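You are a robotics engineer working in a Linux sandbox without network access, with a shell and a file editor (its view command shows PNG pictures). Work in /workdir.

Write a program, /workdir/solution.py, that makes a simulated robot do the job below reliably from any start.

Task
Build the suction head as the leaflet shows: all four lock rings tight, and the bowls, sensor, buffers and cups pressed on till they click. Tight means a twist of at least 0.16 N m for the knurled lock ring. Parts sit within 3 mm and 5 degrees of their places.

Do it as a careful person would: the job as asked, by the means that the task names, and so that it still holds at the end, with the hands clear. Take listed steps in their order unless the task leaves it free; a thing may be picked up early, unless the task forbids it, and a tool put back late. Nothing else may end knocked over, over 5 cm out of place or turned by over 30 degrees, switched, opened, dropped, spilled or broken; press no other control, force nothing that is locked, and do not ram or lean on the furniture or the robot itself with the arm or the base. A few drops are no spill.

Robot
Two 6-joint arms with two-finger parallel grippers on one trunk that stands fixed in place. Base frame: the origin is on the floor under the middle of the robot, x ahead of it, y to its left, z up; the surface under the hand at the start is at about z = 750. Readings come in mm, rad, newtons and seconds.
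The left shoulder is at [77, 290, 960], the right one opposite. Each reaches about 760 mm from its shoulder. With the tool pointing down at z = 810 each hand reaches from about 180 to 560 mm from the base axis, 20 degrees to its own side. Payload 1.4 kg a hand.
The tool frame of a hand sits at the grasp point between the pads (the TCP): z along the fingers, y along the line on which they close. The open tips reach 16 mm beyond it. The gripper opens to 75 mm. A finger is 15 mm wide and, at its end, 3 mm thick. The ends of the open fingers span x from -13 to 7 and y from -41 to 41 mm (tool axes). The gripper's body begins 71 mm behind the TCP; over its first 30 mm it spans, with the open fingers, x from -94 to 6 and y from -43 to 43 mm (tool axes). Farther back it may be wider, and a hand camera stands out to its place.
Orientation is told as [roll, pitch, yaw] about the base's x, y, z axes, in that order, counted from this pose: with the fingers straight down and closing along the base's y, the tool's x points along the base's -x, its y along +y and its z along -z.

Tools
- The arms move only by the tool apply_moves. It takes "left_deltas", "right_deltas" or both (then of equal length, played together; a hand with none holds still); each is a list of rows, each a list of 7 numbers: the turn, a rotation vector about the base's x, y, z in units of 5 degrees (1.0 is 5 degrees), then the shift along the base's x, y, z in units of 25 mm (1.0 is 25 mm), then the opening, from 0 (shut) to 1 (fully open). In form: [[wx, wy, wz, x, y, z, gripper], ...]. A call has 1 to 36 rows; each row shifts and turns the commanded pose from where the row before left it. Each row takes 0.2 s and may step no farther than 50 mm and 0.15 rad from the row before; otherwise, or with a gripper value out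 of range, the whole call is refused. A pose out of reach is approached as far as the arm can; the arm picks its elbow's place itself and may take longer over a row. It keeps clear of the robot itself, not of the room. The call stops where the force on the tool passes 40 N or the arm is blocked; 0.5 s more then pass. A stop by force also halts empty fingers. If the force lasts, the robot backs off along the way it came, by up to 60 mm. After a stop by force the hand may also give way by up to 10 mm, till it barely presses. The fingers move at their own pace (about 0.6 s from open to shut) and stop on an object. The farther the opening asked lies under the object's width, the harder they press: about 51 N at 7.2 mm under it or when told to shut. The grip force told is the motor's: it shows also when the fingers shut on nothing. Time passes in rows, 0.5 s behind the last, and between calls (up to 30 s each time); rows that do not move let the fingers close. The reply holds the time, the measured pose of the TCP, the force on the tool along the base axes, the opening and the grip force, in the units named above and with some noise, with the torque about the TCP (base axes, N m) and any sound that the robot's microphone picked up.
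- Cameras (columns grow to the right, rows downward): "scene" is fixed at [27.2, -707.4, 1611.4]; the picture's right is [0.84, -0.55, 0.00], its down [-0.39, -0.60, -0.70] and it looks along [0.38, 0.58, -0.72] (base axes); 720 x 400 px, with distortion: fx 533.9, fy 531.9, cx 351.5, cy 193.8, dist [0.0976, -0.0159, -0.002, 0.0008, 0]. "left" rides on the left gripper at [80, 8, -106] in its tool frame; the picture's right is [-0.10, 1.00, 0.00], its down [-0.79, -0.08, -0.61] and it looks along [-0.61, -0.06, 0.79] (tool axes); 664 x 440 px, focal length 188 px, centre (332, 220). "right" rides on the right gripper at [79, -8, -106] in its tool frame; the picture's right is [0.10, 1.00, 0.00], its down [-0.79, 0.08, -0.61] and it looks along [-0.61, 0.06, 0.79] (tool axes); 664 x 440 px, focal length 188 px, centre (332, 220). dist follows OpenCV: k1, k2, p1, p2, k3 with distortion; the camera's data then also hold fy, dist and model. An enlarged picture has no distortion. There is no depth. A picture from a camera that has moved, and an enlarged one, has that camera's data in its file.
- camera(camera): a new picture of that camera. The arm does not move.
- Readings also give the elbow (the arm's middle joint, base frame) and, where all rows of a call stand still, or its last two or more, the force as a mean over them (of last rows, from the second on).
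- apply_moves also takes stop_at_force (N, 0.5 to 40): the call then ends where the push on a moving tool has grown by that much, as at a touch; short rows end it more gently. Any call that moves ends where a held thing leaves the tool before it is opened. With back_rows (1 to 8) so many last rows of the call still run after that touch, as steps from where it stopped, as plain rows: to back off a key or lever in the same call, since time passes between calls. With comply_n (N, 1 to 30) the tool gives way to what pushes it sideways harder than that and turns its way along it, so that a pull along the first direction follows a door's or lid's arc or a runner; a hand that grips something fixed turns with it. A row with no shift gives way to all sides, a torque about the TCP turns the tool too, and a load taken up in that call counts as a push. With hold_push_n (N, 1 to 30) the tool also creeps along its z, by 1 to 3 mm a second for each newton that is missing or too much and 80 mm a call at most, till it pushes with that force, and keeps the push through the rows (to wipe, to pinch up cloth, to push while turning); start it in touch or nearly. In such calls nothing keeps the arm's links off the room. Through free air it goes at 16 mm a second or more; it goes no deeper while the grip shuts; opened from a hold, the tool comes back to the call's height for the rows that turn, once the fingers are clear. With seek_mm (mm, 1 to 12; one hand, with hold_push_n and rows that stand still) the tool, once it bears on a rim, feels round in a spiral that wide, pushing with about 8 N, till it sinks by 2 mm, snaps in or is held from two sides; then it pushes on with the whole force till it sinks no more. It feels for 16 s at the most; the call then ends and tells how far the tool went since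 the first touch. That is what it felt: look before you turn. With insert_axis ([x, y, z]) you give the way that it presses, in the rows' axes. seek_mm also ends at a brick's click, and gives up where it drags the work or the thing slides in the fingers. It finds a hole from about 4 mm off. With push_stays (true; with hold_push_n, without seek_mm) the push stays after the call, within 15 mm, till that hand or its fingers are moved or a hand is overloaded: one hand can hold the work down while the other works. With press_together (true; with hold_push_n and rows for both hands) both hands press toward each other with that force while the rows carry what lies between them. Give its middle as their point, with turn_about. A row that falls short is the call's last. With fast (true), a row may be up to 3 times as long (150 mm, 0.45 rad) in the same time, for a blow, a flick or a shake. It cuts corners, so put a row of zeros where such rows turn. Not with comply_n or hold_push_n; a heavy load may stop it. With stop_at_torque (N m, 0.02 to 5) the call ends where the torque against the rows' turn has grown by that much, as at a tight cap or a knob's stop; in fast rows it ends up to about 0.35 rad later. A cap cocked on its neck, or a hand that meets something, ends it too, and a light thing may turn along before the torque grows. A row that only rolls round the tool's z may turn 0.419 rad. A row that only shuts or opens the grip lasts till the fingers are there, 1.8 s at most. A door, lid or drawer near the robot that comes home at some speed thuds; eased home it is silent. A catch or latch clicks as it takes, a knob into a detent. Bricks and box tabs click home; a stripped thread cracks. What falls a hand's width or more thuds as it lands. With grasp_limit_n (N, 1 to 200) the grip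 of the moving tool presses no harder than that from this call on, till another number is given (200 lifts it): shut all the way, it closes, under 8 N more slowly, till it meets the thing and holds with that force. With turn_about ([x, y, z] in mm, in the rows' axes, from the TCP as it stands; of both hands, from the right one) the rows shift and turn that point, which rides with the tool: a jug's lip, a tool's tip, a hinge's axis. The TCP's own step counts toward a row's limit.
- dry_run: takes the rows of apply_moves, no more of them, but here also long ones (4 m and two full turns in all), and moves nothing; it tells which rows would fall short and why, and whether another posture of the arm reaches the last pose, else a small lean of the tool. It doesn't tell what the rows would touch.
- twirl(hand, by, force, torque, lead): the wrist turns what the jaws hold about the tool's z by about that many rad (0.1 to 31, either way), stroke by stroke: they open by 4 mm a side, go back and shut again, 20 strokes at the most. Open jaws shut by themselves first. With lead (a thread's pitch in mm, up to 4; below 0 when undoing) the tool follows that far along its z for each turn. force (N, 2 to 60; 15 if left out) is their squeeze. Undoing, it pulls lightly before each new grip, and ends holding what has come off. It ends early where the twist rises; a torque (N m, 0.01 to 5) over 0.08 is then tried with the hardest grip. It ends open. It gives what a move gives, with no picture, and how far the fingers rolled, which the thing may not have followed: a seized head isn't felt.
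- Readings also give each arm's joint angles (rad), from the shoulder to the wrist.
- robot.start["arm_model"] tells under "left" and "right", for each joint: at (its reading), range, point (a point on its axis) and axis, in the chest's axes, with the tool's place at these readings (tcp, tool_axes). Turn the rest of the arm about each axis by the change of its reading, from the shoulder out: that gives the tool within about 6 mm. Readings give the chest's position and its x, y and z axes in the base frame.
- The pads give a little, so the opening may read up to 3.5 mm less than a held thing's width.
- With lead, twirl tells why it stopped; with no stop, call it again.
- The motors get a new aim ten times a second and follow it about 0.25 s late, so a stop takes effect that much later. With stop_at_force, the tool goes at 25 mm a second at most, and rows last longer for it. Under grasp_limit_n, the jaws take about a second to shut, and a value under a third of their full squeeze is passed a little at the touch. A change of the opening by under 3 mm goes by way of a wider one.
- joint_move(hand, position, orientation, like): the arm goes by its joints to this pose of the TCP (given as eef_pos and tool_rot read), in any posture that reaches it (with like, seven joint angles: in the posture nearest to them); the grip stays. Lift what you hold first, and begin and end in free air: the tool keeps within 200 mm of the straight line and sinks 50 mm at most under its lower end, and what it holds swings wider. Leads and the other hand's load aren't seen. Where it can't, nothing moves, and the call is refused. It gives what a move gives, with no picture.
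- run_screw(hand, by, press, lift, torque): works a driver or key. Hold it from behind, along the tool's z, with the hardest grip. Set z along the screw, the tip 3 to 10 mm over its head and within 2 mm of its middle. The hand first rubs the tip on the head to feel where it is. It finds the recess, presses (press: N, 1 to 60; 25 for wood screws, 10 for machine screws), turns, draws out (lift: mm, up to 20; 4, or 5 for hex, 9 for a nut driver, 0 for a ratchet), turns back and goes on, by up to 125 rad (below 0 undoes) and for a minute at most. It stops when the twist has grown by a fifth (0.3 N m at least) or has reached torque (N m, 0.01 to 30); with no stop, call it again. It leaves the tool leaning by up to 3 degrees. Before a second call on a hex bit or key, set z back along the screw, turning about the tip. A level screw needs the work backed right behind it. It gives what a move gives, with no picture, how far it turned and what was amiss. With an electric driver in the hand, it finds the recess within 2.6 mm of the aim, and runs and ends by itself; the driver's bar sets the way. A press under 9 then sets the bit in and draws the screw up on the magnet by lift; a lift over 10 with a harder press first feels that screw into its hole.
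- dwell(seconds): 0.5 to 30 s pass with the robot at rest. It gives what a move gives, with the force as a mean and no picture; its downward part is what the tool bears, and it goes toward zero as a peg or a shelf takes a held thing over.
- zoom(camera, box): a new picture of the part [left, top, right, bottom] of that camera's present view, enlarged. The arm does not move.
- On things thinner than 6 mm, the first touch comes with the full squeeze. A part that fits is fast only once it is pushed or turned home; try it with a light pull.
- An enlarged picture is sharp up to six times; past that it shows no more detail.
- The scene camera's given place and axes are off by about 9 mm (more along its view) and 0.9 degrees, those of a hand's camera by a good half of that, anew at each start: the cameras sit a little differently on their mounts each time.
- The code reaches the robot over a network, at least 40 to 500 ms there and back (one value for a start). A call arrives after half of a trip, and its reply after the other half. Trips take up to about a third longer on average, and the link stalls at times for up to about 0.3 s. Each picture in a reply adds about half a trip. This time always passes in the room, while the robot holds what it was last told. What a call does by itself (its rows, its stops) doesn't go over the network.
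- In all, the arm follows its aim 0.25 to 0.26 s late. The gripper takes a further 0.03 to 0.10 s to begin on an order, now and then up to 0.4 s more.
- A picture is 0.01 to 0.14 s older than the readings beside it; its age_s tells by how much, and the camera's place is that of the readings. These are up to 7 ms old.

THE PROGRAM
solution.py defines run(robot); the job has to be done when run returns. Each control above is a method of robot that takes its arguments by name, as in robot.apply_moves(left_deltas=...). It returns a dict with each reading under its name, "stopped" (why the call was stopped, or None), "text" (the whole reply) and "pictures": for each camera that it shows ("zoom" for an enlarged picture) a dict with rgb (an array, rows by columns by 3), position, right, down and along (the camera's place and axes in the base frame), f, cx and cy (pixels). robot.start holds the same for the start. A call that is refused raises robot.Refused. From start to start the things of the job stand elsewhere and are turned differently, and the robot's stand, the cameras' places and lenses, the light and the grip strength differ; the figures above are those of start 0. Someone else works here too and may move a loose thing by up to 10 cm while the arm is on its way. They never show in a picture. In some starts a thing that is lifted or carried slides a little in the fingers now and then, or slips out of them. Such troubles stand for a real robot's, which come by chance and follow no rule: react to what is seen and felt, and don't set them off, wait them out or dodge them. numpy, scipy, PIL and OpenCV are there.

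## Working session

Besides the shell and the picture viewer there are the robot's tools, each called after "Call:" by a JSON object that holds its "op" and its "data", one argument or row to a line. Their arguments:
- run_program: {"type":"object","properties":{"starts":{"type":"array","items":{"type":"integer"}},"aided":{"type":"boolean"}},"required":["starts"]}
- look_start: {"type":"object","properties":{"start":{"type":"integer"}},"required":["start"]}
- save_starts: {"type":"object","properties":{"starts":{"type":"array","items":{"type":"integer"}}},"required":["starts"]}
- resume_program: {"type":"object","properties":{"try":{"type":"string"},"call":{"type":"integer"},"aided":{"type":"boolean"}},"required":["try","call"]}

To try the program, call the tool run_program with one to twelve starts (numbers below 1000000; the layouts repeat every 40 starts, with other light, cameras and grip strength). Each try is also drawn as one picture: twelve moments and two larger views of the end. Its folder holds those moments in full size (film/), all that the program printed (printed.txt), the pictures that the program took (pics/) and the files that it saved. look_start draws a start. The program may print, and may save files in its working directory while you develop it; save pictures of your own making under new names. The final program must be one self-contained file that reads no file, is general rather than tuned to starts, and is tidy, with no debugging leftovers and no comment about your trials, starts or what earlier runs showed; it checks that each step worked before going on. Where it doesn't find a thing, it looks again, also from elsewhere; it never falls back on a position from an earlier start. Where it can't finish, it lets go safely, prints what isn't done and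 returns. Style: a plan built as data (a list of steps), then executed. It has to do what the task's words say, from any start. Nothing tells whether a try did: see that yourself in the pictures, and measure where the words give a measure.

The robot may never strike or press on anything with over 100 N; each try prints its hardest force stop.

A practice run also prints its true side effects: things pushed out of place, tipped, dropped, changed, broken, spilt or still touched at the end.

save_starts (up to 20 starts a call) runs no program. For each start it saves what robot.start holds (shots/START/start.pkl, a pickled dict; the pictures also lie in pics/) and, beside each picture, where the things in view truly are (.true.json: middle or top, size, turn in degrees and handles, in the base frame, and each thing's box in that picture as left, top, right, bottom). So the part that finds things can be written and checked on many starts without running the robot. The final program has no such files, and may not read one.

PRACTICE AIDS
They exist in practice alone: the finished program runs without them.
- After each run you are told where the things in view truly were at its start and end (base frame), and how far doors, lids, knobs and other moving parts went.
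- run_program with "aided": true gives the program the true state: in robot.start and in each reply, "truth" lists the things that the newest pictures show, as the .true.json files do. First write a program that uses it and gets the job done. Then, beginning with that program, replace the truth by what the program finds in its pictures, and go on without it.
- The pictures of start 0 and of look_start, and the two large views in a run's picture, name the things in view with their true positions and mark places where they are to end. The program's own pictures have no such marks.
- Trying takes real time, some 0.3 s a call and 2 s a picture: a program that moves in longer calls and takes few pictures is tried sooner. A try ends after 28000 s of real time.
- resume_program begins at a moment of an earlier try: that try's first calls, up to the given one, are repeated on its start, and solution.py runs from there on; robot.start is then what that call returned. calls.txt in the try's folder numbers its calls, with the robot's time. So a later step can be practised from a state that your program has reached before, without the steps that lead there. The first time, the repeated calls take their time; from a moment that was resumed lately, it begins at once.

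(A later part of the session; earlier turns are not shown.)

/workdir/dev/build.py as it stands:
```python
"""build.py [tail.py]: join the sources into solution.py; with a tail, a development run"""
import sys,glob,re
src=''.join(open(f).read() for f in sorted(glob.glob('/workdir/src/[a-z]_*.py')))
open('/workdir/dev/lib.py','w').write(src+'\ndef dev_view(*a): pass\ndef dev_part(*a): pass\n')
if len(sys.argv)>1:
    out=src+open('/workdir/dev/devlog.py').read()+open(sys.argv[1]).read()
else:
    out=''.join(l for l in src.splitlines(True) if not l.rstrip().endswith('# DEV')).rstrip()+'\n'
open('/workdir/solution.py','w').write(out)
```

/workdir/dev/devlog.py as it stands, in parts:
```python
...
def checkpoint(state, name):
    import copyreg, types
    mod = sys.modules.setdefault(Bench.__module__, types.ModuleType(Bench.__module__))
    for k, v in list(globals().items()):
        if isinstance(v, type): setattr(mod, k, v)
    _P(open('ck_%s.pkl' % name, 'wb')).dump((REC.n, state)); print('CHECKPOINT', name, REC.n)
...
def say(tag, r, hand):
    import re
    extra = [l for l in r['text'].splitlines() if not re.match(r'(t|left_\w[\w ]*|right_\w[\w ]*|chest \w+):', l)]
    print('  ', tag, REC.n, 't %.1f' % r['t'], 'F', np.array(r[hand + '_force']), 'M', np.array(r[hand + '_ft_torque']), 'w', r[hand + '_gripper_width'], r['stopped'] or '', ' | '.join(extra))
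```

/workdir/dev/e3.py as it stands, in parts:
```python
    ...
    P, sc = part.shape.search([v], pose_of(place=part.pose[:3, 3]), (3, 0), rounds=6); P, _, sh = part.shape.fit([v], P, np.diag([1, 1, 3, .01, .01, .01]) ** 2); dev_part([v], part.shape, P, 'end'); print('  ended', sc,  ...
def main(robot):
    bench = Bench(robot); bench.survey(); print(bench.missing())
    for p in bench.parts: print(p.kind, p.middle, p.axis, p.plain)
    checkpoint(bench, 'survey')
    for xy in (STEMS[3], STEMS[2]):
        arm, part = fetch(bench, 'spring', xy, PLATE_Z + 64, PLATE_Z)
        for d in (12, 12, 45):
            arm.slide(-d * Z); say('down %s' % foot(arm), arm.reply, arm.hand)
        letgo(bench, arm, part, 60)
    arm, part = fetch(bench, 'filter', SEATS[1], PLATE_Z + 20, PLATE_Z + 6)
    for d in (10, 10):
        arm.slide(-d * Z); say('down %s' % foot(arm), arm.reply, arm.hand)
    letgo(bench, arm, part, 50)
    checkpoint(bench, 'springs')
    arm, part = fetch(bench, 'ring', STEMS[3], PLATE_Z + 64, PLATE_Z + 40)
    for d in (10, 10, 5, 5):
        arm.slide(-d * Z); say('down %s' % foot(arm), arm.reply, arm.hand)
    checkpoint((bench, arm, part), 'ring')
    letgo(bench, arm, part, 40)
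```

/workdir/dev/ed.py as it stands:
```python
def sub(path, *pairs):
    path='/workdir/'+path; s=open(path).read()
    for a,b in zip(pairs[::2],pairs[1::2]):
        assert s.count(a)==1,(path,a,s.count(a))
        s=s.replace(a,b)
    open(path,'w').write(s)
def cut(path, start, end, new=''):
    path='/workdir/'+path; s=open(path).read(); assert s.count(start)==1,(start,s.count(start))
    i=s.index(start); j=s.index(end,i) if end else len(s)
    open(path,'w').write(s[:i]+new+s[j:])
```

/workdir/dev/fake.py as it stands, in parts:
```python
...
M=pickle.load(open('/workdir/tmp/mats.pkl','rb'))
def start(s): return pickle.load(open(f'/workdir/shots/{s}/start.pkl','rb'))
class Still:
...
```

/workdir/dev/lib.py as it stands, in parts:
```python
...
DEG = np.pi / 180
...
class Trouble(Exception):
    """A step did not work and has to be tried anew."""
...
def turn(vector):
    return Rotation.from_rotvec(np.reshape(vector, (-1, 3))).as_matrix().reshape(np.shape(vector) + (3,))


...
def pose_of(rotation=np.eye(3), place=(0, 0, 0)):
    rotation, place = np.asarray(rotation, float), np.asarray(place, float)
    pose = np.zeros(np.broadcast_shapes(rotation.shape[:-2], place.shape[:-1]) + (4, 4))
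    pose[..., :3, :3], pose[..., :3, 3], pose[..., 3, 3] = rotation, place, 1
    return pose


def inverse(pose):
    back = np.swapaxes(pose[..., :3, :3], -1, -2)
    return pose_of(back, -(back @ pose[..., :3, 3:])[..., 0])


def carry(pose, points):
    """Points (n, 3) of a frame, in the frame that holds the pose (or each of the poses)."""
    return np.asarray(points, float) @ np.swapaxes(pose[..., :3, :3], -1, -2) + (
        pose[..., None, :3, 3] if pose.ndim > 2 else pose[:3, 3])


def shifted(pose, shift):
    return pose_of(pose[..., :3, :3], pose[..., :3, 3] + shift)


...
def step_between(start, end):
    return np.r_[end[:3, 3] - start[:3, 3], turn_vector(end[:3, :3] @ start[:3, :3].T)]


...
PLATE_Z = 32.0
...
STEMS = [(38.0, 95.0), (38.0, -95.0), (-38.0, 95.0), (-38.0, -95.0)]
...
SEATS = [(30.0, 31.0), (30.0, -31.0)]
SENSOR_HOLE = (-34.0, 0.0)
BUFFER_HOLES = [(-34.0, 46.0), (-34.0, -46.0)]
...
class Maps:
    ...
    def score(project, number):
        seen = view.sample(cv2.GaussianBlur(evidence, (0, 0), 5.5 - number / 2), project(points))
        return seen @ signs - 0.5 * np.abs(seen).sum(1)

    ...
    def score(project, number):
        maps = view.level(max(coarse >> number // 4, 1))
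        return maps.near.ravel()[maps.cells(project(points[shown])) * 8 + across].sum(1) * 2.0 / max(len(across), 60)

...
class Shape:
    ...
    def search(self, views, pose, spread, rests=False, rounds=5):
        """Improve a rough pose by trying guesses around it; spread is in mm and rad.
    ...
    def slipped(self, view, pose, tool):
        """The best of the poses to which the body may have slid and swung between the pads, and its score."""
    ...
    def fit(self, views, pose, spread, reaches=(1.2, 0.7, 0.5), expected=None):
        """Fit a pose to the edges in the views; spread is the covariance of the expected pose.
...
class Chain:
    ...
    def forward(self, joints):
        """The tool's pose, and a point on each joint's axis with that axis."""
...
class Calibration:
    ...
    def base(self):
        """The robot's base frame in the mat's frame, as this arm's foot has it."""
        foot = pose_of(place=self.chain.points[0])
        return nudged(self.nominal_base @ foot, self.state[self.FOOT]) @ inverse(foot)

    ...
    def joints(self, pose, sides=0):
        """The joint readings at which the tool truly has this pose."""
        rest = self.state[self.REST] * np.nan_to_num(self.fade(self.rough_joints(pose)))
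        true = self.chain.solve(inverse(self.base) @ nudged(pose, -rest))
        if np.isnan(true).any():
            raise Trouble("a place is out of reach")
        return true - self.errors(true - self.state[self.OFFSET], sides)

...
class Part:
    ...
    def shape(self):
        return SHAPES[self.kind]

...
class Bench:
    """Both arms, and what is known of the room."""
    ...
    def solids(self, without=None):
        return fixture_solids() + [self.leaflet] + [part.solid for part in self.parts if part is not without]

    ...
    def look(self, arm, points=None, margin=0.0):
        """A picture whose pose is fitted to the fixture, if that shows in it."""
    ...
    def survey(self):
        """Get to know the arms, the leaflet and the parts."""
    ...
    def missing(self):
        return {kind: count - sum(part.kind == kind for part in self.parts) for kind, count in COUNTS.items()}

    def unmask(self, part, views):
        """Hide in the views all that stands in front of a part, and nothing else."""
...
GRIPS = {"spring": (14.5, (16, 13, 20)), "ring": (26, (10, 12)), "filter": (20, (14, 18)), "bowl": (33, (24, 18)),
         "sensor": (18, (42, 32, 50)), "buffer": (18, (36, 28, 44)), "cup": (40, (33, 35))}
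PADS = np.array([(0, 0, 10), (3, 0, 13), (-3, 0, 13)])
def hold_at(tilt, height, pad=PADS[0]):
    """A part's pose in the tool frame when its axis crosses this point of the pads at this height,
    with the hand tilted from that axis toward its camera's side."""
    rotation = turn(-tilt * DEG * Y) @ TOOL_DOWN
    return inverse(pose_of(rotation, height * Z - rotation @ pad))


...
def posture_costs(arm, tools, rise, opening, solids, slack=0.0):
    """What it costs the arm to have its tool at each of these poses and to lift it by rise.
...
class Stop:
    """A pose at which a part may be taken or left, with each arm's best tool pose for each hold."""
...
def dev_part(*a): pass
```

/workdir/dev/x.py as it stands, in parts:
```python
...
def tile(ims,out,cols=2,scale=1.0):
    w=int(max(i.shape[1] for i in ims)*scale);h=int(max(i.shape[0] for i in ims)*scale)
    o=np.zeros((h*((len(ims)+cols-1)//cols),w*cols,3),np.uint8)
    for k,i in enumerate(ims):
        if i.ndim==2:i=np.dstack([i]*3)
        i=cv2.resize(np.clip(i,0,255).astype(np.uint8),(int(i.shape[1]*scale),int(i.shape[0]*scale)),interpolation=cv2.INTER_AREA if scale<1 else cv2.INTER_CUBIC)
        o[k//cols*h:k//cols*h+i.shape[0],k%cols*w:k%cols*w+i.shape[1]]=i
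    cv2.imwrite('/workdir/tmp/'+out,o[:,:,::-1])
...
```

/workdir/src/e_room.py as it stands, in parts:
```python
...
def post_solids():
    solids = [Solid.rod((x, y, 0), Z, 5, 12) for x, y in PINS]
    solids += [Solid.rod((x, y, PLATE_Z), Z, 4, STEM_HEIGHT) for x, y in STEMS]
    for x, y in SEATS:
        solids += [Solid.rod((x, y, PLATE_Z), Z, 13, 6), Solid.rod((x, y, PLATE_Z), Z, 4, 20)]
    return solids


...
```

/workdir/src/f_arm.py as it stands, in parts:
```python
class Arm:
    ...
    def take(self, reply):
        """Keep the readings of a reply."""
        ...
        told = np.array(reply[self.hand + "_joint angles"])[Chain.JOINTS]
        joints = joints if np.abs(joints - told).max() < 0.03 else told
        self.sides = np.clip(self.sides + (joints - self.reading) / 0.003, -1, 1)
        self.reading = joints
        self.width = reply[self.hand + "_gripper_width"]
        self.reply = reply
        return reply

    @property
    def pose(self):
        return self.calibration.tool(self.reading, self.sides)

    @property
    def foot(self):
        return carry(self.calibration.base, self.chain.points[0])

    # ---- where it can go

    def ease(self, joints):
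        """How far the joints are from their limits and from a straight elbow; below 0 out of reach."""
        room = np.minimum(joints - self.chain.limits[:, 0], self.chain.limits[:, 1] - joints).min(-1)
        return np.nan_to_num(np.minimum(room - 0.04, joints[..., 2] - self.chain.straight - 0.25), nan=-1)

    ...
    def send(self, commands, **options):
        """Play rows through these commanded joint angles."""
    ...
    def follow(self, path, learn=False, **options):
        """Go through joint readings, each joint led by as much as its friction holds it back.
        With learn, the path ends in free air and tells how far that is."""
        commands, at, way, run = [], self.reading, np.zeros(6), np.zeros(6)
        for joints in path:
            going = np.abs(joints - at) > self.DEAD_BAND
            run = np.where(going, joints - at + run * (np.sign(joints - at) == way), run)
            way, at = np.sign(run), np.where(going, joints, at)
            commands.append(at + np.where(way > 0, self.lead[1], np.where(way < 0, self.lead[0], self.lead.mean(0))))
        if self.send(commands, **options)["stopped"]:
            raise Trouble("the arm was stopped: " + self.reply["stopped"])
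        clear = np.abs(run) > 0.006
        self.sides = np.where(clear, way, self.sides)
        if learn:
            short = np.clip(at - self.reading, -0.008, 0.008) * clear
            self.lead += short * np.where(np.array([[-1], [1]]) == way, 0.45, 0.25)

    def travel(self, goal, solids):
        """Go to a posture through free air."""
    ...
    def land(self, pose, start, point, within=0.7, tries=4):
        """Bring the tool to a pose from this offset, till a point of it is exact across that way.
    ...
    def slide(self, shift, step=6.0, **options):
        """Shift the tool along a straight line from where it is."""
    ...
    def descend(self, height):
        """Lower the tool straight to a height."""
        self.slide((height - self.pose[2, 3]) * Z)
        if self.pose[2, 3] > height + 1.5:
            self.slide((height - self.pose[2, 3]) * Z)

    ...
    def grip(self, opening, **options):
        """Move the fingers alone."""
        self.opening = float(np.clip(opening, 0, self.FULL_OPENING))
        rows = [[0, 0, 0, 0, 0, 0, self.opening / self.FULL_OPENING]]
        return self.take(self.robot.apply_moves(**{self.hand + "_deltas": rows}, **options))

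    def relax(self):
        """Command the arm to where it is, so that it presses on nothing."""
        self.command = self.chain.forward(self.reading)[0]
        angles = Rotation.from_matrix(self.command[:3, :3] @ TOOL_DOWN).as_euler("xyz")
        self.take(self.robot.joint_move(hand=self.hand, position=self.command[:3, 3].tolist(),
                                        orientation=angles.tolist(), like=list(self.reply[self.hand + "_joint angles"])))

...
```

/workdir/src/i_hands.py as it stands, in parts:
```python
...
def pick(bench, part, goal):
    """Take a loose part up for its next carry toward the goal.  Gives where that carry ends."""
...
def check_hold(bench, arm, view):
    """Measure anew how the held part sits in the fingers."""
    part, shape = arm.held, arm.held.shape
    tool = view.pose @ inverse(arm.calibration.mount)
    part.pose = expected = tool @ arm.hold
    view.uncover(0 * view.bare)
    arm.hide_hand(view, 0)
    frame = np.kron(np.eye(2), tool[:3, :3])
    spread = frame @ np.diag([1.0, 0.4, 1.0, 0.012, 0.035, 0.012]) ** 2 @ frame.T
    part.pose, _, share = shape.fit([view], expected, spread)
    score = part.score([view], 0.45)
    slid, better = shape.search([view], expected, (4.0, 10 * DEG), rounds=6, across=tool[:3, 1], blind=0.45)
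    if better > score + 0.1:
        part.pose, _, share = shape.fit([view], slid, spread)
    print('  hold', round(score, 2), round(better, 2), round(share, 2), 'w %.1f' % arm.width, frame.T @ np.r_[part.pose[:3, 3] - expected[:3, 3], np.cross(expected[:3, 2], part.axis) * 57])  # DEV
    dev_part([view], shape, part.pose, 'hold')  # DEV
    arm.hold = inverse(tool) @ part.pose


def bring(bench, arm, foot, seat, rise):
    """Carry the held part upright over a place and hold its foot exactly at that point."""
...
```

View /workdir/tmp/a.png

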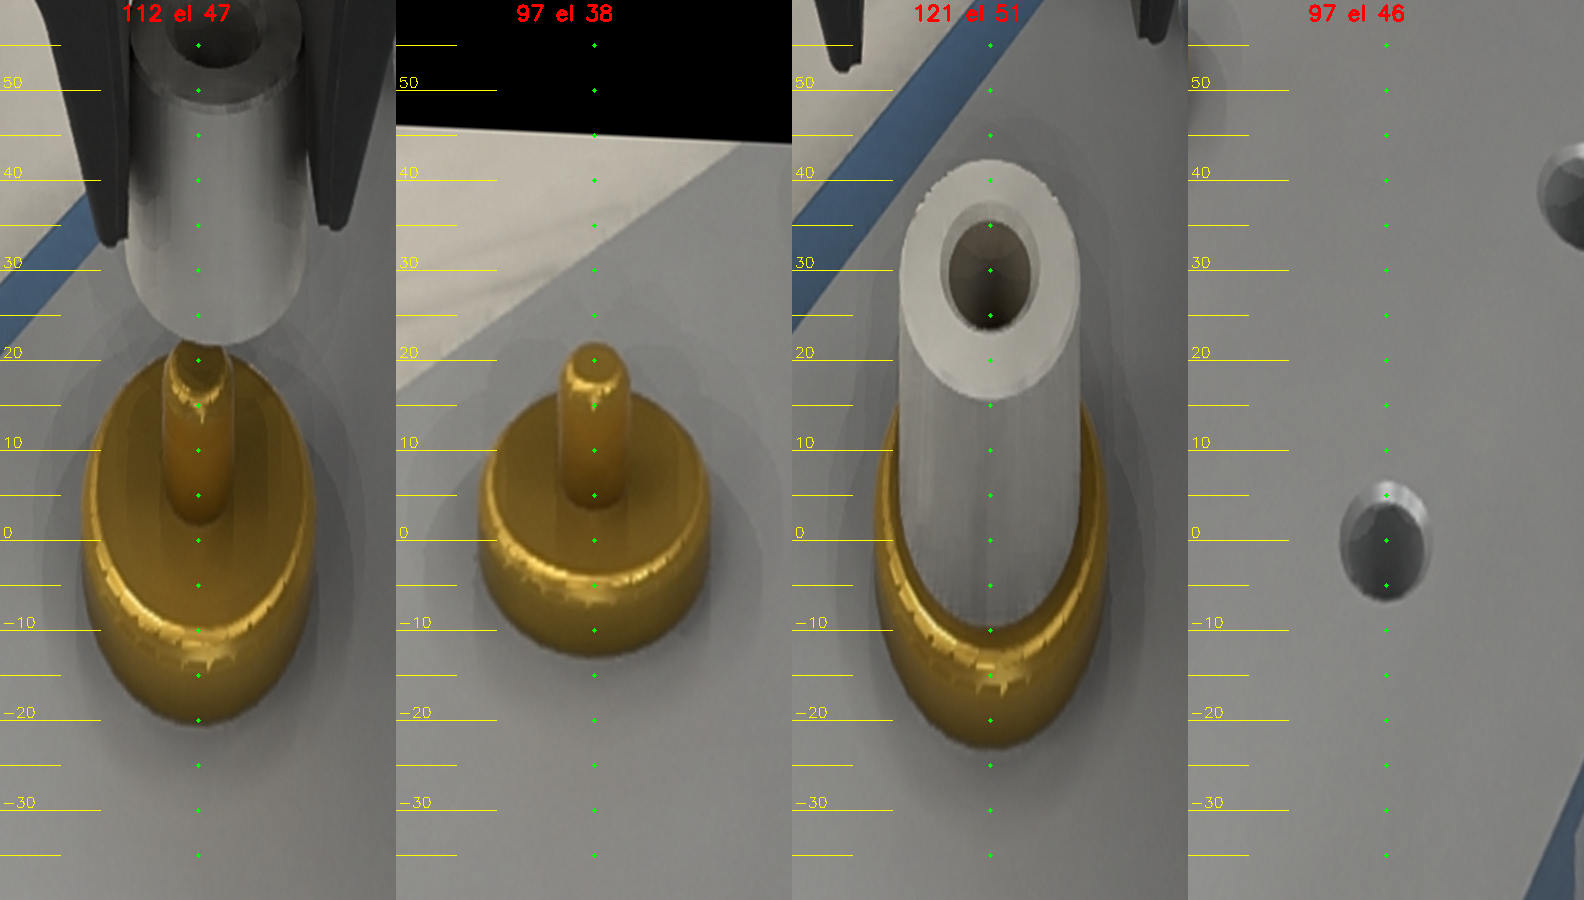

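```bash
cd /workdir/dev && cat > p.py <<'E'
from ed import *
cut('src/i_hands.py','    score = part.score([view], 0.45)',"    print('  hold'",'''    score = part.score([view])
    slid, better = shape.slipped(view, expected, tool)
    if better > score + 0.08:
        part.pose, _, share = shape.fit([view], slid, spread)
''')
sub('src/e_room.py','Z, 13, 6)','Z, 13, 7)')
sub('src/f_arm.py','''    @property
    def foot(self):''','''    @property
    def load(self):
        """Where the held part's foot is."""
        return carry(self.pose, self.hold[:3, 3])

    @property
    def foot(self):''',
'''        if self.send(commands, **options)["stopped"]:
            raise''','''        if self.send(commands, **options)["stopped"] and "stop_at_torque" not in options:
            raise''',
'''    def relax(self):''','''    def push(self, force, seconds=0.4, **options):
        """Press straight down.  The arm has to be relaxed afterwards."""
        rows = [[0, 0, 0, 0, 0, 0, self.opening / self.FULL_OPENING]] * round(seconds / 0.2)
        self.take(self.robot.apply_moves(**{self.hand + "_deltas": rows}, hold_push_n=force,
                                         insert_axis=(-self.calibration.base[2, :3]).tolist(), **options))
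        self.command = self.chain.forward(self.reading)[0]
        return self.reply

    def relax(self):''')
open('/workdir/src/i_hands.py','a').write('''

def sweep_around(bench, ring):
    """The arm and the tool poses that make the longest clockwise stroke around a ring on its stem."""
    frames = pose_of(turn(np.arange(48)[:, None] * -7.5 * DEG * Z), ring.pose[:3, 3])
    options = []
    for arm in bench.arms:
        for tilt in range(0, 51, 10):
            tools = frames @ inverse(hold_at(tilt, 10))
            able = np.tile(posture_costs(arm, shifted(tools, -10 * Z), 40, 36, bench.solids(ring)) < 4.5, 2)
            for first in np.flatnonzero(able[:48] & ~able[47:95]):
                count = np.argmin(able[first:])
                worth = min(count, 28) - tilt / 5 + 2 * (arm is bench.working)
                options.append((worth, arm, tools[(first + np.arange(count)) % 48]))
    if not options:
        raise Trouble("no hand can turn a ring")
    return max(options, key=lambda option: option[0])[1:]
''')
E
python p.py; cat > e4.py <<'E'

def nearest(bench, kind, p): return min((q for q in bench.parts if q.kind == kind and not q.fitted), key=lambda q: np.linalg.norm(q.middle - p) + 300 * (not q.plain))
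def fetch(bench, kind, xy, mouth, seat, off=0):
    part = nearest(bench, kind, np.array([*xy, 0])); mouth += PLATE_Z; seat += PLATE_Z
    goal = Stop(bench, part, pose_of(place=[*xy, seat]), mouth - seat + 16, 4)
    arm, end = pick(bench, part, goal); assert end is goal
    bring(bench, arm, np.array([xy[0] + off, xy[1], mouth + 3]), seat, mouth - seat + 16)
    return arm, part
def tell(tag, arm): say('%s %s' % (tag, arm.load - PLATE_Z * Z), arm.reply, arm.hand)
def down(arm, z): arm.slide((PLATE_Z + z - arm.load[2]) * Z); tell('down to %s:' % z, arm)
def see(bench, arm, part):
    v = bench.look(arm, part.middle, 45); bench.unmask(part, [v])
    P, sc = part.shape.search([v], pose_of(place=part.pose[:3, 3]), (3, 0), rounds=6); P, _, sh = part.shape.fit([v], P, np.diag([1, 1, 3, .01, .01, .01]) ** 2); dev_part([v], part.shape, P, 'end'); print('  ended', sc, sh, P[:3, 3] - PLATE_Z * Z); part.pose = P
def letgo(bench, arm, part, up):
    part.pose = arm.pose @ arm.hold; part.fitted = True; arm.held = None
    arm.grip(GRIPS[part.kind][0] + 8); tell('open', arm); arm.slide(up * Z); arm.relax(); see(bench, arm, part)
def screw(bench, ring, count, **kw):
    arm, tools = sweep_around(bench, ring); print('sweep', arm.hand, len(tools) * 7.5, np.degrees(np.arccos(-tools[0, 2, 2])))
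    tools = tools[::1]; arm.opening = 36; z0 = ring.pose[2, 3]
    bench.travel(arm, arm.calibration.joints(shifted(tools[0], 35 * Z))); bench.look(arm); see(bench, arm, ring)
    arm.land(shifted(tools[0], 16 * Z), 9 * Z, PADS[0]); arm.descend(tools[0][2, 3])
    for k in range(count):
        dz = ring.pose[2, 3] - z0
        arm.grip(0); w = arm.width; rel = lambda: np.r_[carry(arm.pose, PADS[0]) - ring.pose[:3, 3]]
        print('  gripped', w, rel())
        arm.follow([arm.calibration.joints(shifted(t, (dz - 2) * Z)) for t in tools[1:]], stop_at_torque=0.12)
        say('stroke %d %s short %.0f' % (k, rel(), np.degrees(step_between(tools[-1], arm.pose)[5])), arm.reply, arm.hand)
        if arm.reply['stopped']: checkpoint((bench, arm, ring, tools), 'tight'); return arm
        arm.grip(36)
        arm.follow([arm.calibration.joints(shifted(t, dz * Z)) for t in [*tools[-2::-1], tools[0]]])
        see(bench, arm, ring)
    return arm
def main(robot):
    bench = Bench(robot); bench.survey(); print(bench.missing())
    checkpoint(bench, 'survey')
    arm, part = fetch(bench, 'spring', STEMS[3], 56, 2)
    for z in (45, 2): down(arm, z)
    letgo(bench, arm, part, 60)
    arm, ring = fetch(bench, 'ring', STEMS[3], 56, 30)
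    for z in (45, 32): down(arm, z)
    letgo(bench, arm, ring, 35)
    checkpoint((bench, ring), 'ring')
    screw(bench, ring, 20)
E
cat > e5.py <<'E'
def presses(arm, forces):
    for f in forces:
        arm.push(f, 3); tell('push %d' % f, arm)
def main(robot):
    bench = Bench(robot); bench.survey(); print(bench.missing())
    checkpoint(bench, 'survey')
    arm, part = fetch(bench, 'buffer', BUFFER_HOLES[1], 0, -14)
    for z in (-8, -14): down(arm, z)
    presses(arm, (5, 10, 15, 20, 28))
    letgo(bench, arm, part, 40)
    arm, part = fetch(bench, 'filter', SEATS[1], 20, 7, 2.5)
    arm.push(8, seek_mm=4); tell('seek', arm)
    letgo(bench, arm, part, 40)
    arm, part = fetch(bench, 'bowl', SEATS[1], 31, 0)
    for z in (10, 0): down(arm, z)
    presses(arm, (5, 10, 15, 20, 28))
    letgo(bench, arm, part, 40)
    arm, part = fetch(bench, 'sensor', SENSOR_HOLE, 0, -14, 2.5)
    arm.push(25, seek_mm=4); tell('seek', arm)
    letgo(bench, arm, part, 40)
    arm, part = fetch(bench, 'cup', STEMS[3], 56, 44)
    for z in (48, 44): down(arm, z)
    presses(arm, (5, 10, 15, 20, 28))
    letgo(bench, arm, part, 40)
E
cat > both.py <<'E'
import sys
a=open('/workdir/dev/e4.py').read().replace('def main(','def main_a(');b=open('/workdir/dev/e5.py').read().replace('def main(','def main_b(')
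import pickle
keys=[pickle.load(open(f'/workdir/shots/{s}/start.pkl','rb'))['left_eef_pos'] for s in sys.argv[1:]]
open('/workdir/dev/e.py','w').write(a+b+f'''
def main(robot):
    return (main_a if min(np.linalg.norm(np.array(robot.start['left_eef_pos']) - k) for k in {[list(map(float,k)) for k in keys]}) < 1.5 else main_b)(robot)
''')
E
python both.py 5 3; python build.py e.py; python plant.py 1 2 3 4 7 8
```

```text
1 sp:l40 sp:r40 sp:r20 sp:r10 fi:r10 fi:l40 ri:l20 cu:r30 ri:l0>S cu:r10 ri:l10 cu:r20 ri:r10 cu:r10 bo:r10 bu:r10 4s
2 sp:r20 sp:r10 sp:r10 sp:r20 fi:r10 fi:r10 ri*:r60 cu:r20 ri:r30 cu*:r-70 ri:r20 cu:r10 ri:r40 cu:r10 bo:r10 bu:l20 3s
3 sp:r20 sp:r-10 sp:r10 sp:r30 fi:r10 fi:l50 ri:l40 cu*:r-60 ri:r10 cu:r10 ri:r10 cu:r10 ri:r10 cu:r20 bo:r10 bu:r10 3s
4 sp:l30 sp:r50 sp:l50 sp:l40 fi:r20 fi:r10 ri*:r50 cu:r30 ri:l50 cu:r20 ri:l20 cu:r20 ri:r30 cu:r20 bo:r20 bu:r10 3s
7 sp:r10 sp:r40 sp:l50>S sp:r10 fi:r0 fi:r10 ri:r10 cu:r10 ri:r30 ri:r10 cu:r10 ri:r10 cu:r10 bo:r10 bu:r40 bo:r10 4s
8 sp:r30 sp:r10 sp:l10 sp:r30 fi:l30 fi:r10 ri:r20 cu:r20 ri:r10 cu:r10 ri*:l40 cu:r10 ri:r20 cu:r10 bo:r10 bu:r20 3s
```

Call:
{"op": "run_program", "data": {
  "starts": [5,3,7,8]
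}}

```text
start 5: the program ran to its end; ended at 312 s after 145 calls; force stops 0; side effects: sh nut0 is still touched; picture: runs/016_start5/film.png
truly, at the start (base frame, mm): coil spring middle [234.0, 337.0, 775.0], turned 80.0 degrees; coil spring middle [352.0, 431.0, 763.0], turned 55.0 degrees; coil spring middle [313.0, 288.0, 775.0], turned -127.0 degrees; coil spring middle [299.0, 102.0, 775.0], turned 103.0 degrees; air filter middle [289.0, -56.0, 774.0], turned -105.0 degrees; air filter middle [263.0, 238.0, 774.0], turned -32.0 degrees; knurled lock ring middle [265.0, 153.0, 769.0], turned -28.0 degrees; suction cup middle [200.0, -69.0, 780.0], turned -109.0 degrees; knurled lock ring middle [202.0, 266.0, 769.0], turned -90.0 degrees; suction cup middle [202.0, -250.0, 780.0], turned 101.0 degrees; knurled lock ring middle [355.0, 188.0, 769.0], turned -46.0 degrees; suction cup middle [466.0, -336.0, 780.0], turned 165.0 degrees; knurled lock ring middle [279.0, 361.0, 769.0], turned 38.0 degrees; suction cup middle [471.0, -410.0, 768.0], turned -119.0 degrees; filter bowl middle [270.0, -214.0, 780.0], turned 38.0 degrees; buffer peg middle [385.0, 240.0, 790.0], turned -38.0 degrees
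truly, at the end (base frame, mm): coil spring middle [234.0, 337.0, 775.0], turned 80.0 degrees; coil spring middle [352.0, 431.0, 763.0], turned 55.0 degrees; coil spring middle [313.0, 288.0, 775.0], turned -127.0 degrees; coil spring middle [356.0, -90.0, 807.0], turned -10.0 degrees; air filter middle [289.0, -56.0, 774.0], turned -105.0 degrees; air filter middle [263.0, 238.0, 774.0], turned -32.0 degrees; knurled lock ring middle [357.0, -90.0, 828.0], turned -37.0 degrees; suction cup middle [200.0, -69.0, 780.0], turned -109.0 degrees; knurled lock ring middle [202.0, 266.0, 769.0], turned -90.0 degrees; knurled lock ring middle [355.0, 188.0, 769.0], turned -46.0 degrees; suction cup middle [466.0, -336.0, 780.0], turned 165.0 degrees; knurled lock ring middle [279.0, 361.0, 769.0], turned 38.0 degrees; suction cup middle [471.0, -410.0, 768.0], turned -119.0 degrees; filter bowl middle [270.0, -214.0, 780.0], turned 38.0 degrees; buffer peg middle [385.0, 240.0, 790.0], turned -38.0 degrees; filter bowl middle [394.0, -224.0, 780.0], turned 76.0 degrees
solution.py:1850: RuntimeWarning: invalid value encountered in arccos
  arm, tools = sweep_around(bench, ring); print('sweep', arm.hand, len(tools) * 7.5, np.degrees(np.arccos(-tools[0, 2, 2])))
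wall 716 cpu 13

start 3: the program ran to its end; ended at 379 s after 200 calls; force stops 0; side effects: sh spring3 is still touched; picture: runs/016_start3/film.png
truly, at the start (base frame, mm): coil spring middle [412.0, 85.0, 775.0], turned -96.0 degrees; coil spring middle [231.0, 55.0, 763.0], turned -137.0 degrees; coil spring middle [314.0, 59.0, 775.0], turned 38.0 degrees; coil spring middle [360.0, -145.0, 775.0], turned -145.0 degrees; air filter middle [299.0, 123.0, 774.0], turned -15.0 degrees; air filter middle [425.0, 267.0, 762.0], turned -90.0 degrees; knurled lock ring middle [452.0, 189.0, 769.0], turned 127.0 degrees; suction cup middle [227.0, -430.0, 765.0], turned 38.0 degrees; knurled lock ring middle [453.0, -27.0, 769.0], turned 53.0 degrees; suction cup middle [337.0, -335.0, 780.0], turned -32.0 degrees; knurled lock ring middle [295.0, -38.0, 769.0], turned -105.0 degrees; suction cup middle [402.0, -404.0, 780.0], turned 37.0 degrees; knurled lock ring middle [340.0, -24.0, 769.0], turned 171.0 degrees; suction cup middle [479.0, -564.0, 780.0], turned 89.0 degrees; filter bowl middle [507.0, -414.0, 780.0], turned 10.0 degrees; buffer peg middle [359.0, -77.0, 790.0], turned -134.0 degrees
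truly, at the end (base frame, mm): coil spring middle [412.0, 85.0, 775.0], turned -96.0 degrees; coil spring middle [231.0, 55.0, 763.0], turned -137.0 degrees; coil spring middle [314.0, 59.0, 775.0], turned 38.0 degrees; coil spring middle [420.0, -289.0, 807.0], turned -149.0 degrees; air filter middle [299.0, 123.0, 774.0], turned -15.0 degrees; air filter middle [425.0, 267.0, 762.0], turned -90.0 degrees; knurled lock ring middle [452.0, 189.0, 769.0], turned 127.0 degrees; suction cup middle [227.0, -430.0, 765.0], turned 38.0 degrees; knurled lock ring middle [406.0, -289.0, 829.0], turned -156.0 degrees; suction cup middle [337.0, -335.0, 780.0], turned -32.0 degrees; knurled lock ring middle [295.0, -38.0, 769.0], turned -105.0 degrees; suction cup middle [402.0, -404.0, 780.0], turned 37.0 degrees; knurled lock ring middle [340.0, -24.0, 769.0], turned 171.0 degrees; suction cup middle [479.0, -564.0, 780.0], turned 89.0 degrees; filter bowl middle [507.0, -414.0, 780.0], turned 10.0 degrees; buffer peg middle [359.0, -77.0, 790.0], turned -134.0 degrees
wall 856 cpu 17

start 7: the program ran to its end; ended at 58 s after 33 calls; force stops 0; side effects: none; picture: runs/016_start7/film.png
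truly, at the start (base frame, mm): coil spring middle [493.0, -269.0, 775.0], turned 90.0 degrees; coil spring middle [598.0, -55.0, 775.0], turned -120.0 degrees; coil spring middle [663.0, -16.0, 763.0], turned -155.0 degrees; coil spring middle [425.0, -40.0, 763.0], turned 120.0 degrees; air filter middle [290.0, -168.0, 762.0], turned 74.0 degrees; air filter middle [366.0, -125.0, 774.0], turned -64.0 degrees; knurled lock ring middle [510.0, -145.0, 769.0], turned 43.0 degrees; suction cup middle [209.0, -381.0, 780.0], turned -129.0 degrees; knurled lock ring middle [528.0, -11.0, 769.0], turned -135.0 degrees; knurled lock ring middle [355.0, -171.0, 769.0], turned -132.0 degrees; suction cup middle [286.0, -608.0, 780.0], turned 145.0 degrees; knurled lock ring middle [434.0, -91.0, 769.0], turned 61.0 degrees; suction cup middle [165.0, -738.0, 768.0], turned 18.0 degrees; filter bowl middle [238.0, -509.0, 780.0], turned -56.0 degrees; buffer peg middle [623.0, -127.0, 790.0], turned -53.0 degrees; filter bowl middle [304.0, -530.0, 780.0], turned 53.0 degrees
truly, at the end (base frame, mm): coil spring middle [493.0, -269.0, 775.0], turned 90.0 degrees; coil spring middle [598.0, -55.0, 775.0], turned -120.0 degrees; coil spring middle [663.0, -16.0, 763.0], turned -155.0 degrees; coil spring middle [425.0, -40.0, 763.0], turned 120.0 degrees; air filter middle [290.0, -168.0, 762.0], turned 74.0 degrees; air filter middle [366.0, -125.0, 774.0], turned -64.0 degrees; knurled lock ring middle [510.0, -145.0, 769.0], turned 43.0 degrees; suction cup middle [209.0, -381.0, 780.0], turned -129.0 degrees; knurled lock ring middle [528.0, -11.0, 769.0], turned -135.0 degrees; knurled lock ring middle [355.0, -171.0, 769.0], turned -132.0 degrees; suction cup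 middle [286.0, -608.0, 780.0], turned 145.0 degrees; knurled lock ring middle [434.0, -91.0, 769.0], turned 61.0 degrees; suction cup middle [165.0, -738.0, 768.0], turned 18.0 degrees; filter bowl middle [238.0, -509.0, 780.0], turned -56.0 degrees; buffer peg middle [623.0, -127.0, 790.0], turned -53.0 degrees; filter bowl middle [304.0, -530.0, 780.0], turned 53.0 degrees
wall 84 cpu 3 ~~^^^^^^^^^^^^^^^^^^^^^^^^^^^^^^^^^^^^^^^^^
  File "solution.py", line 1485, in overview
    arm = self.aim(target, (270, 350, 450), arms, **ways)
  File "solution.py", line 1481, in aim
    raise Trouble("no camera can be pointed at a place")
<run_path>.Trouble: no camera can be pointed at a place

start 8: the program ran to its end; ended at 189 s after 128 calls; force stops 1, the hardest at 40 N; side effects: sh body is still touched; picture: runs/016_start8/film.png
truly, at the start (base frame, mm): coil spring middle [352.0, -112.0, 775.0], turned -131.0 degrees; coil spring middle [261.0, 67.0, 775.0], turned -41.0 degrees; coil spring middle [253.0, 276.0, 775.0], turned 68.0 degrees; coil spring middle [275.0, 233.0, 775.0], turned 72.0 degrees; air filter middle [355.0, 358.0, 762.0], turned 16.0 degrees; air filter middle [251.0, -40.0, 774.0], turned -9.0 degrees; knurled lock ring middle [305.0, 61.0, 769.0], turned 100.0 degrees; suction cup middle [423.0, -260.0, 780.0], turned -79.0 degrees; knurled lock ring middle [361.0, 83.0, 769.0], turned -96.0 degrees; suction cup middle [453.0, -395.0, 780.0], turned 19.0 degrees; knurled lock ring middle [445.0, 316.0, 761.0], turned -103.0 degrees; suction cup middle [250.0, -417.0, 780.0], turned -16.0 degrees; knurled lock ring middle [315.0, 171.0, 769.0], turned 106.0 degrees; suction cup middle [534.0, -384.0, 780.0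], turned -106.0 degrees; filter bowl middle [484.0, -274.0, 780.0], turned -166.0 degrees; buffer peg middle [251.0, 157.0, 790.0], turned -66.0 degrees
truly, at the end (base frame, mm): coil spring middle [352.0, -112.0, 775.0], turned -131.0 degrees; coil spring middle [261.0, 67.0, 775.0], turned -41.0 degrees; coil spring middle [253.0, 276.0, 775.0], turned 68.0 degrees; coil spring middle [275.0, 233.0, 775.0], turned 72.0 degrees; air filter middle [355.0, 358.0, 762.0], turned 16.0 degrees; air filter middle [476.0, -126.0, 813.0], turned -51.0 degrees; knurled lock ring middle [305.0, 61.0, 769.0], turned 100.0 degrees; suction cup middle [423.0, -260.0, 780.0], turned -79.0 degrees; knurled lock ring middle [361.0, 83.0, 769.0], turned -96.0 degrees; suction cup middle [453.0, -395.0, 780.0], turned 19.0 degrees; knurled lock ring middle [445.0, 316.0, 761.0], turned -103.0 degrees; suction cup middle [250.0, -417.0, 780.0], turned -16.0 degrees; knurled lock ring middle [315.0, 171.0, 769.0], turned 106.0 degrees; suction cup middle [534.0, -384.0, 780.0], turned -106.0 degrees; filter bowl middle [475.0, -126.0, 813.0], turned -158.0 degrees; buffer peg middle [251.0, 157.0, 790.0], turned -66.0 degrees
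wall 491 cpu 14 tion.py", line 1286, in follow
    raise Trouble("the arm was stopped: " + self.reply["stopped"])
<run_path>.Trouble: the arm was stopped: stopped in row 3 (right hand): the force on the tool passed its limit at 40 N (the readings are from after the stop); the commanded pose is now the measured one
```

```bash
cd /workdir; sed -i "s/right joints allow.*//; s/left joints allow.*//" runs/016*/dev.txt; sed -i 's/(t|left_\\w/(t|\\w+ joints allow[^:]*|left_\\w/' dev/devlog.py; tail -n +6 runs/016_start5/dev.txt | cut -c1-330 | grep -v "land\|hold"; echo; tail -n +6 runs/016_start8/dev.txt | cut -c1-330 | grep -v "land" | head -70
```

```text
CHECKPOINT survey 42
pick spring [-96.09  97.15  13.  ] right tilt 10 cost 3.2 direct
  measure spring 0.92 0.65 [-95.7   96.93  -0.81] [ 0. -0.  1.] moved [ 0.39 -0.22 -0.81]
  measure spring 0.91 0.29 [-96.86  97.37  -0.19] [0. 0. 1.] moved [-1.16  0.44  0.62]
  at part [-1.71  0.37 -0.44]
  width 13.9
  over [-0.67 -0.73 11.6 ] [0.2  0.02]
  over [0.5  0.21 0.38] [-0.26 -0.09]
   down to 45: [-38.49 -95.69  44.18] 62 t 78.4 F [1.2 0.  1.1] M [-0.01  0.08  0.02] w 13.9  
   down to 2: [-38.04 -95.85   0.88] 63 t 80.5 F [0.3 0.5 2.2] M [0.01 0.05 0.02] w 13.9  
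   open [-38.29 -95.75   0.84] 64 t 81.5 F [0.5 0.4 1.3] M [0.03 0.05 0.  ] w 22.9  
  ended 0.9061183013628675 0.6804123711340206 [-37.64 -94.1   -1.94]
pick ring [-129.81  147.91    7.5 ] right tilt 20 cost 1.4 direct
  measure ring 0.86 0.89 [-130.25  147.94    0.1 ] [0. 0. 1.] moved [-0.43  0.03  0.1 ]
  measure ring 0.84 0.91 [-130.53  148.08    0.29] [-0.  0.  1.] moved [-0.28  0.15  0.2 ]
  at part [-1.94  0.18 -0.23]
  width 24.8
  over [-1.13 -0.97 11.59] [0.35 0.46]
  over [-0.22  0.1  -2.07] [ 0.29 -0.08]
   down to 45: [-38.18 -95.02  44.14] 88 t 109.3 F [0.  0.4 2.9] M [-0.08  0.06 -0.01] w 24.8  
   down to 32: [-38.66 -95.69  34.43] 89 t 110.4 F [-3.1 -1.9  4.2] M [-0.05 -0.07  0.06] w 24.8  
   open [-38.63 -95.76  34.76] 90 t 111.8 F [ 0.2 -0.3  0.5] M [-0.01 -0.02 -0.01] w 33.9  
  ended 0.7796374136699215 0.868415461646186 [-38.84 -95.82  35.12]
CHECKPOINT ring 93
sweep right 240.0 nan
  ended 0.8054435579899976 0.8675902230398995 [-37.5  -95.12  34.82]
  gripped 24.4 [-0.46  0.05 11.53]
   stroke 0 [-0.36 -0.26 10.39] short 0 100 t 134.8 F [ 1.9 -0.5  1.6] M [-0.12  0.04  0.13] w 24.4  
    view 103 True f 713 share 0.57 chi 5 [-0.53  0.56  0.54  0.09  0.03 -0.  ]
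  ended 0.7873766447368421 0.8573049625880281 [-36.66 -96.32  34.47]
  gripped 24.4 [-0.78  0.27 11.52]
   stroke 1 [-1.4   1.47 10.4 ] short 0 105 t 155.1 F [5.2 1.8 1.1] M [-0.13 -0.09  0.14] w 24.3  
  ended 0.8036336245024326 0.8080285300671215 [-38.51 -94.83  31.82]
  gripped 24.9 [ 0.66 -0.18 13.68]
   stroke 2 [ 0.69  0.31 12.56] short 1 110 t 176.2 F [2.7 0.  2.8] M [ 0.01 -0.59  0.06] w 24.9  
  ended 0.7892463235294118 0.8884639471349581 [-37.79 -95.09  31.92]
  gripped 24.8 [-0.18  0.25 10.25]
   stroke 3 [-0.16  0.11  9.29] short 1 115 t 196.5 F [3.4 0.9 1.7] M [-0.01 -0.32  0.11] w 24.8  
  ended 0.7712461300309598 0.6796531947791999 [-40.35 -94.48  27.67]
  gripped 24.5 [ 1.99 -0.42 14.2 ]
   stroke 4 [ 2.46 -0.46 12.98] short 1 120 t 215.3 F [ 2.5 -0.9  1.6] M [-0.04 -0.12  0.09] w 24.5  
  ended 0.7893863411592708 0.8486285679776904 [-38.1  -95.03  29.77]
  gripped 24.3 [-0.03  0.46  7.75]
   stroke 5 [ 0.38 -0.04  6.88] short 1 125 t 237.1 F [ 2.5  0.8 -0.1] M [ 0.02 -0.57  0.05] w 24.3  
  ended 0.7703567282176028 0.8577732113625506 [-38.01 -95.05  29.31]
  gripped 24.9 [-0.15  0.58  9.56]
   stroke 6 [0.19 0.29 8.83] short 1 130 t 258.2 F [3.1 1.4 1.5] M [ 0.03 -0.34  0.09] w 24.5  
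  ended 0.7781096813725489 0.864861454524047 [-38.06 -94.68  28.55]
  gripped 24.8 [ 0.83 -0.37 10.37]
   stroke 7 [0.32 0.45 9.5 ] short 0 135 t 278.5 F [4.  1.3 2.2] M [-0.23 -0.07  0.12] w 24.7  
  ended 0.7436916433239964 0.604106605475676 [-41.16 -94.08  22.78]
  gripped 24.1 [ 3.56 -0.74 14.4 ]
   stroke 8 [ 3.57 -0.86 13.04] short 0 140 t 298.4 F [2.6 0.9 3.9] M [ 0.   -0.26  0.11] w 24.1  
  ended 0.6869528777513865 0.6472259065998134 [-40.94 -94.39  22.92]
  gripped 24.5 [ 3.43 -0.79  7.58]
   stroke 9 [ 3.89 -2.34  7.55] short 173 145 t 312.1 F [2.  3.1 0.9] M [-0.02 -0.12 -0.19] w 24.5 stopped in row 9 (right hand): the torque grew by the amount asked; the commanded pose is now the measured one 
CHECKPOINT tight 145

CHECKPOINT survey 42
pick buffer [ -28.09 -234.75   28.  ] right tilt 10 cost 0.0 direct
  measure buffer 0.88 0.89 [ -27.38 -234.62   -0.55] [-0.  0.  1.] moved [ 0.71  0.13 -0.55]
  measure buffer 0.8 0.91 [ -27.19 -234.83   -0.4 ] [0. 0. 1.] moved [ 0.19 -0.22  0.15]
  at part [-1.94  0.52 -0.35]
  width 16.7
  hold 0.67 0.73 0.94 w 16.6 [-0.19  0.26 -0.33 -0.32 -0.61  0.06]
  hold 0.68 0.72 0.92 w 16.6 [-0.08 -0.03  0.23  0.03  0.07 -0.01]
  over [-0.12 -0.13 12.69] [0.12 0.03]
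  hold 0.67 0.7 0.88 w 16.6 [ 0.03 -0.1   0.01  0.15  0.03 -0.03]
  over [0.16 0.35 0.47] [-0.16  0.03]
   down to -8: [-33.13 -45.61  -4.84] 63 t 76.5 F [1.5 0.  4.8] M [-0.01  0.13 -0.01] w 16.6  
   down to -14: [-33.08 -45.74  -6.43] 64 t 77.6 F [1.8 1.6 5.5] M [0.01 0.1  0.  ] w 16.6  
   push 5 [-33.17 -45.71  -9.73] 65 t 81.2 F [0.  0.9 7.2] M [-0.01  0.09  0.  ] w 16.6  
   push 10 [-33.25 -45.76 -11.52] 66 t 84.8 F [-0.5 -0.8 11.1] M [0.01 0.13 0.02] w 16.6  
   push 15 [-32.95 -45.64 -16.13] 67 t 88.3 F [-1.3 -1.2 16.8] M [0.03 0.19 0.  ] w 16.6  
   push 20 [-32.92 -45.61 -16.63] 68 t 91.9 F [-2.5 -1.3 21.7] M [0.03 0.18 0.  ] w 16.6  
   push 28 [-32.76 -45.6  -17.52] 69 t 95.5 F [-3.1 -1.3 29. ] M [0.11 0.23 0.02] w 16.6  
   open [-33.08 -45.46 -15.25] 70 t 97.1 F [-0.8  0.   1.2] M [0.   0.09 0.02] w 25.6  
  ended 0.7836685431796919 0.9008438602570564 [-33.15 -45.59 -14.93]
  anyhow 0.89 0.9 [ 0.   -0.04  1.  ]
  measure filter 0.89 0.76 [-193.99   54.95    0.16] [-0.  0.  1.] moved [-0.29 -0.07  0.16]
pick filter [-193.99   54.95   12.16] right tilt 10 cost 1.2 direct
  measure filter 0.85 0.91 [-195.3    55.27    1.02] [ 0. -0.  1.] moved [-1.31  0.32  0.86]
  measure filter 0.84 0.97 [-194.84   54.95    0.84] [0. 0. 1.] moved [ 0.46 -0.32 -0.19]
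  at part [-0.63  0.88 -0.4 ]
  width 18.4
  hold 0.71 0.71 0.99 w 18.4 [-0.12 -0.24 -0.24  0.36  0.08 -0.06]
  hold 0.63 0.63 0.91 w 18.4 [ 0.02  0.03  0.02  0.11  0.05 -0.02]
  over [-0.13 -0.05 16.78] [-0.31 -0.01]
  hold 0.73 0.74 0.96 w 18.4 [ 0.03 -0.05  0.02  0.08  0.03 -0.01]
  over [-0.29  0.43 -0.63] [0.02 0.22]
   seek [ 30.99 -31.36   6.01] 97 t 143.3 F [ 0.4 -0.7 10.3] M [ 0.07 -0.03  0.06] w 18.3  
   open [ 30.94 -31.8    7.03] 98 t 145.0 F [ 0.4  0.1 -0.5] M [-0.02  0.04  0.04] w 28.3  
  ended 0.789860681114551 0.6699368108517278 [ 25.94 -31.31  11.56]
pick bowl [  38.89 -178.85   18.5 ] right tilt 10 cost 0.9 direct
  measure bowl 0.86 0.87 [  39.37 -179.03   -0.59] [-0.  0.  1.] moved [ 0.48 -0.18 -0.59]
  measure bowl 0.87 0.83 [  39.02 -178.8    -0.07] [-0.  0.  1.] moved [-0.35  0.23  0.53]
  at part [ 0.39 -0.08 -0.24]
  width 31.6
  hold 0.77 0.79 0.81 w 31.6 [-0.18 -0.14  0.4   0.44 -0.19 -0.08]
  hold 0.81 0.81 0.81 w 31.6 [ 0.01  0.06 -0.04 -0.06 -0.05  0.01]
  over [ 0.1   0.29 13.54] [-0.15 -0.23]
  hold 0.81 0.82 0.81 w 31.6 [-0.12  0.11  0.11 -0.25 -0.07  0.04]
  over [ 0.53 -0.42  0.94] [-0.32 -0.58]
   down to 10: [ 30.32 -31.75   9.63] 120 t 167.9 F [ 0.  -0.8  1.6] M [-0.01  0.1   0.02] w 31.6  
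   down to 0: [ 30.81 -31.19   0.43] 121 t 169.0 F [ 1.3 -0.4  2.7] M [-0.02  0.05  0.02] w 31.6  
   push 5 [ 31.04 -31.28  -1.3 ] 122 t 172.6 F [2.  0.1 7.4] M [-0.17  0.14  0.05] w 31.6  
   push 10 [ 30.95 -30.78  -1.79] 123 t 176.2 F [ 4.1  1.2 13.1] M [-0.23  0.08  0.  ] w 31.6  
   push 15 [ 31.18 -31.01  -2.98] 124 t 179.7 F [ 1.7  1.1 15.2] M [-0.21  0.07 -0.03] w 31.6  
   push 20 [ 31.05 -30.98  -3.44] 125 t 183.3 F [ 0.3  0.4 20.5] M [-0.21 -0.07 -0.02] w 31.6  
   push 28 [ 31.42 -30.74  -4.93] 126 t 186.9 F [-3.8 -1.8 28.7] M [-0.1   0.24 -0.07] w 31.6  
   open [ 32.6  -30.57  -0.95] 127 t 188.3 F [1.4 1.3 1. ] M [-0.04  0.07 -0.04] w 40.5  
Traceback (most recent call last):
  File "solution.py", line 1792, in run
    try: end = main(REC)
               ~~~~^^^^^
  File "solution.py", line 1902, in main
    return (main_a if min(np.linalg.norm(np.array(robot.start['left_eef_pos']) - k) for k in [[328.7, 299.9, 991.4], [266.2, 66.5, 991.9]]) < 1.5 else main_b)(robot)
           ~~~~~~~~~~~~~~~~~~~~~~~~~~~~~~~~~~~~~~~~~~~~~~~~~~~~~~~~~~~~~~~~~~~~~~~~~~~~~~~~~~~~~~~~~~~~~~~~~~~~~~~~~~~~~~~~~~~~~~~~~~~~~~~~~~~~~~~~~~~~~~~~~~~^^^^^^^
  File "solution.py", line 1892, in main_b
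    letgo(bench, arm, part, 40)
    ~~~~~^^^^^^^^^^^^^^^^^^^^^^
  File "solution.py", line 1848, in letgo
    arm.grip(GRIPS[part.kind][0] + 8); tell('open', arm); arm.slide(up * Z); arm.relax(); see(bench, arm, part)
                                                          ~~~~~~~~~^^^^^^^^
  File "solution.py", line 1330, in slide
    self.follow(path[1:] - path[0] + self.reading, **options)
    ~~~~~~~~~~~^^^^^^^^^^^^^^^^^^^^^^^^^^^^^^^^^^^^^^^^^^^^^^
  File "solution.py", line 1286, in follow
```

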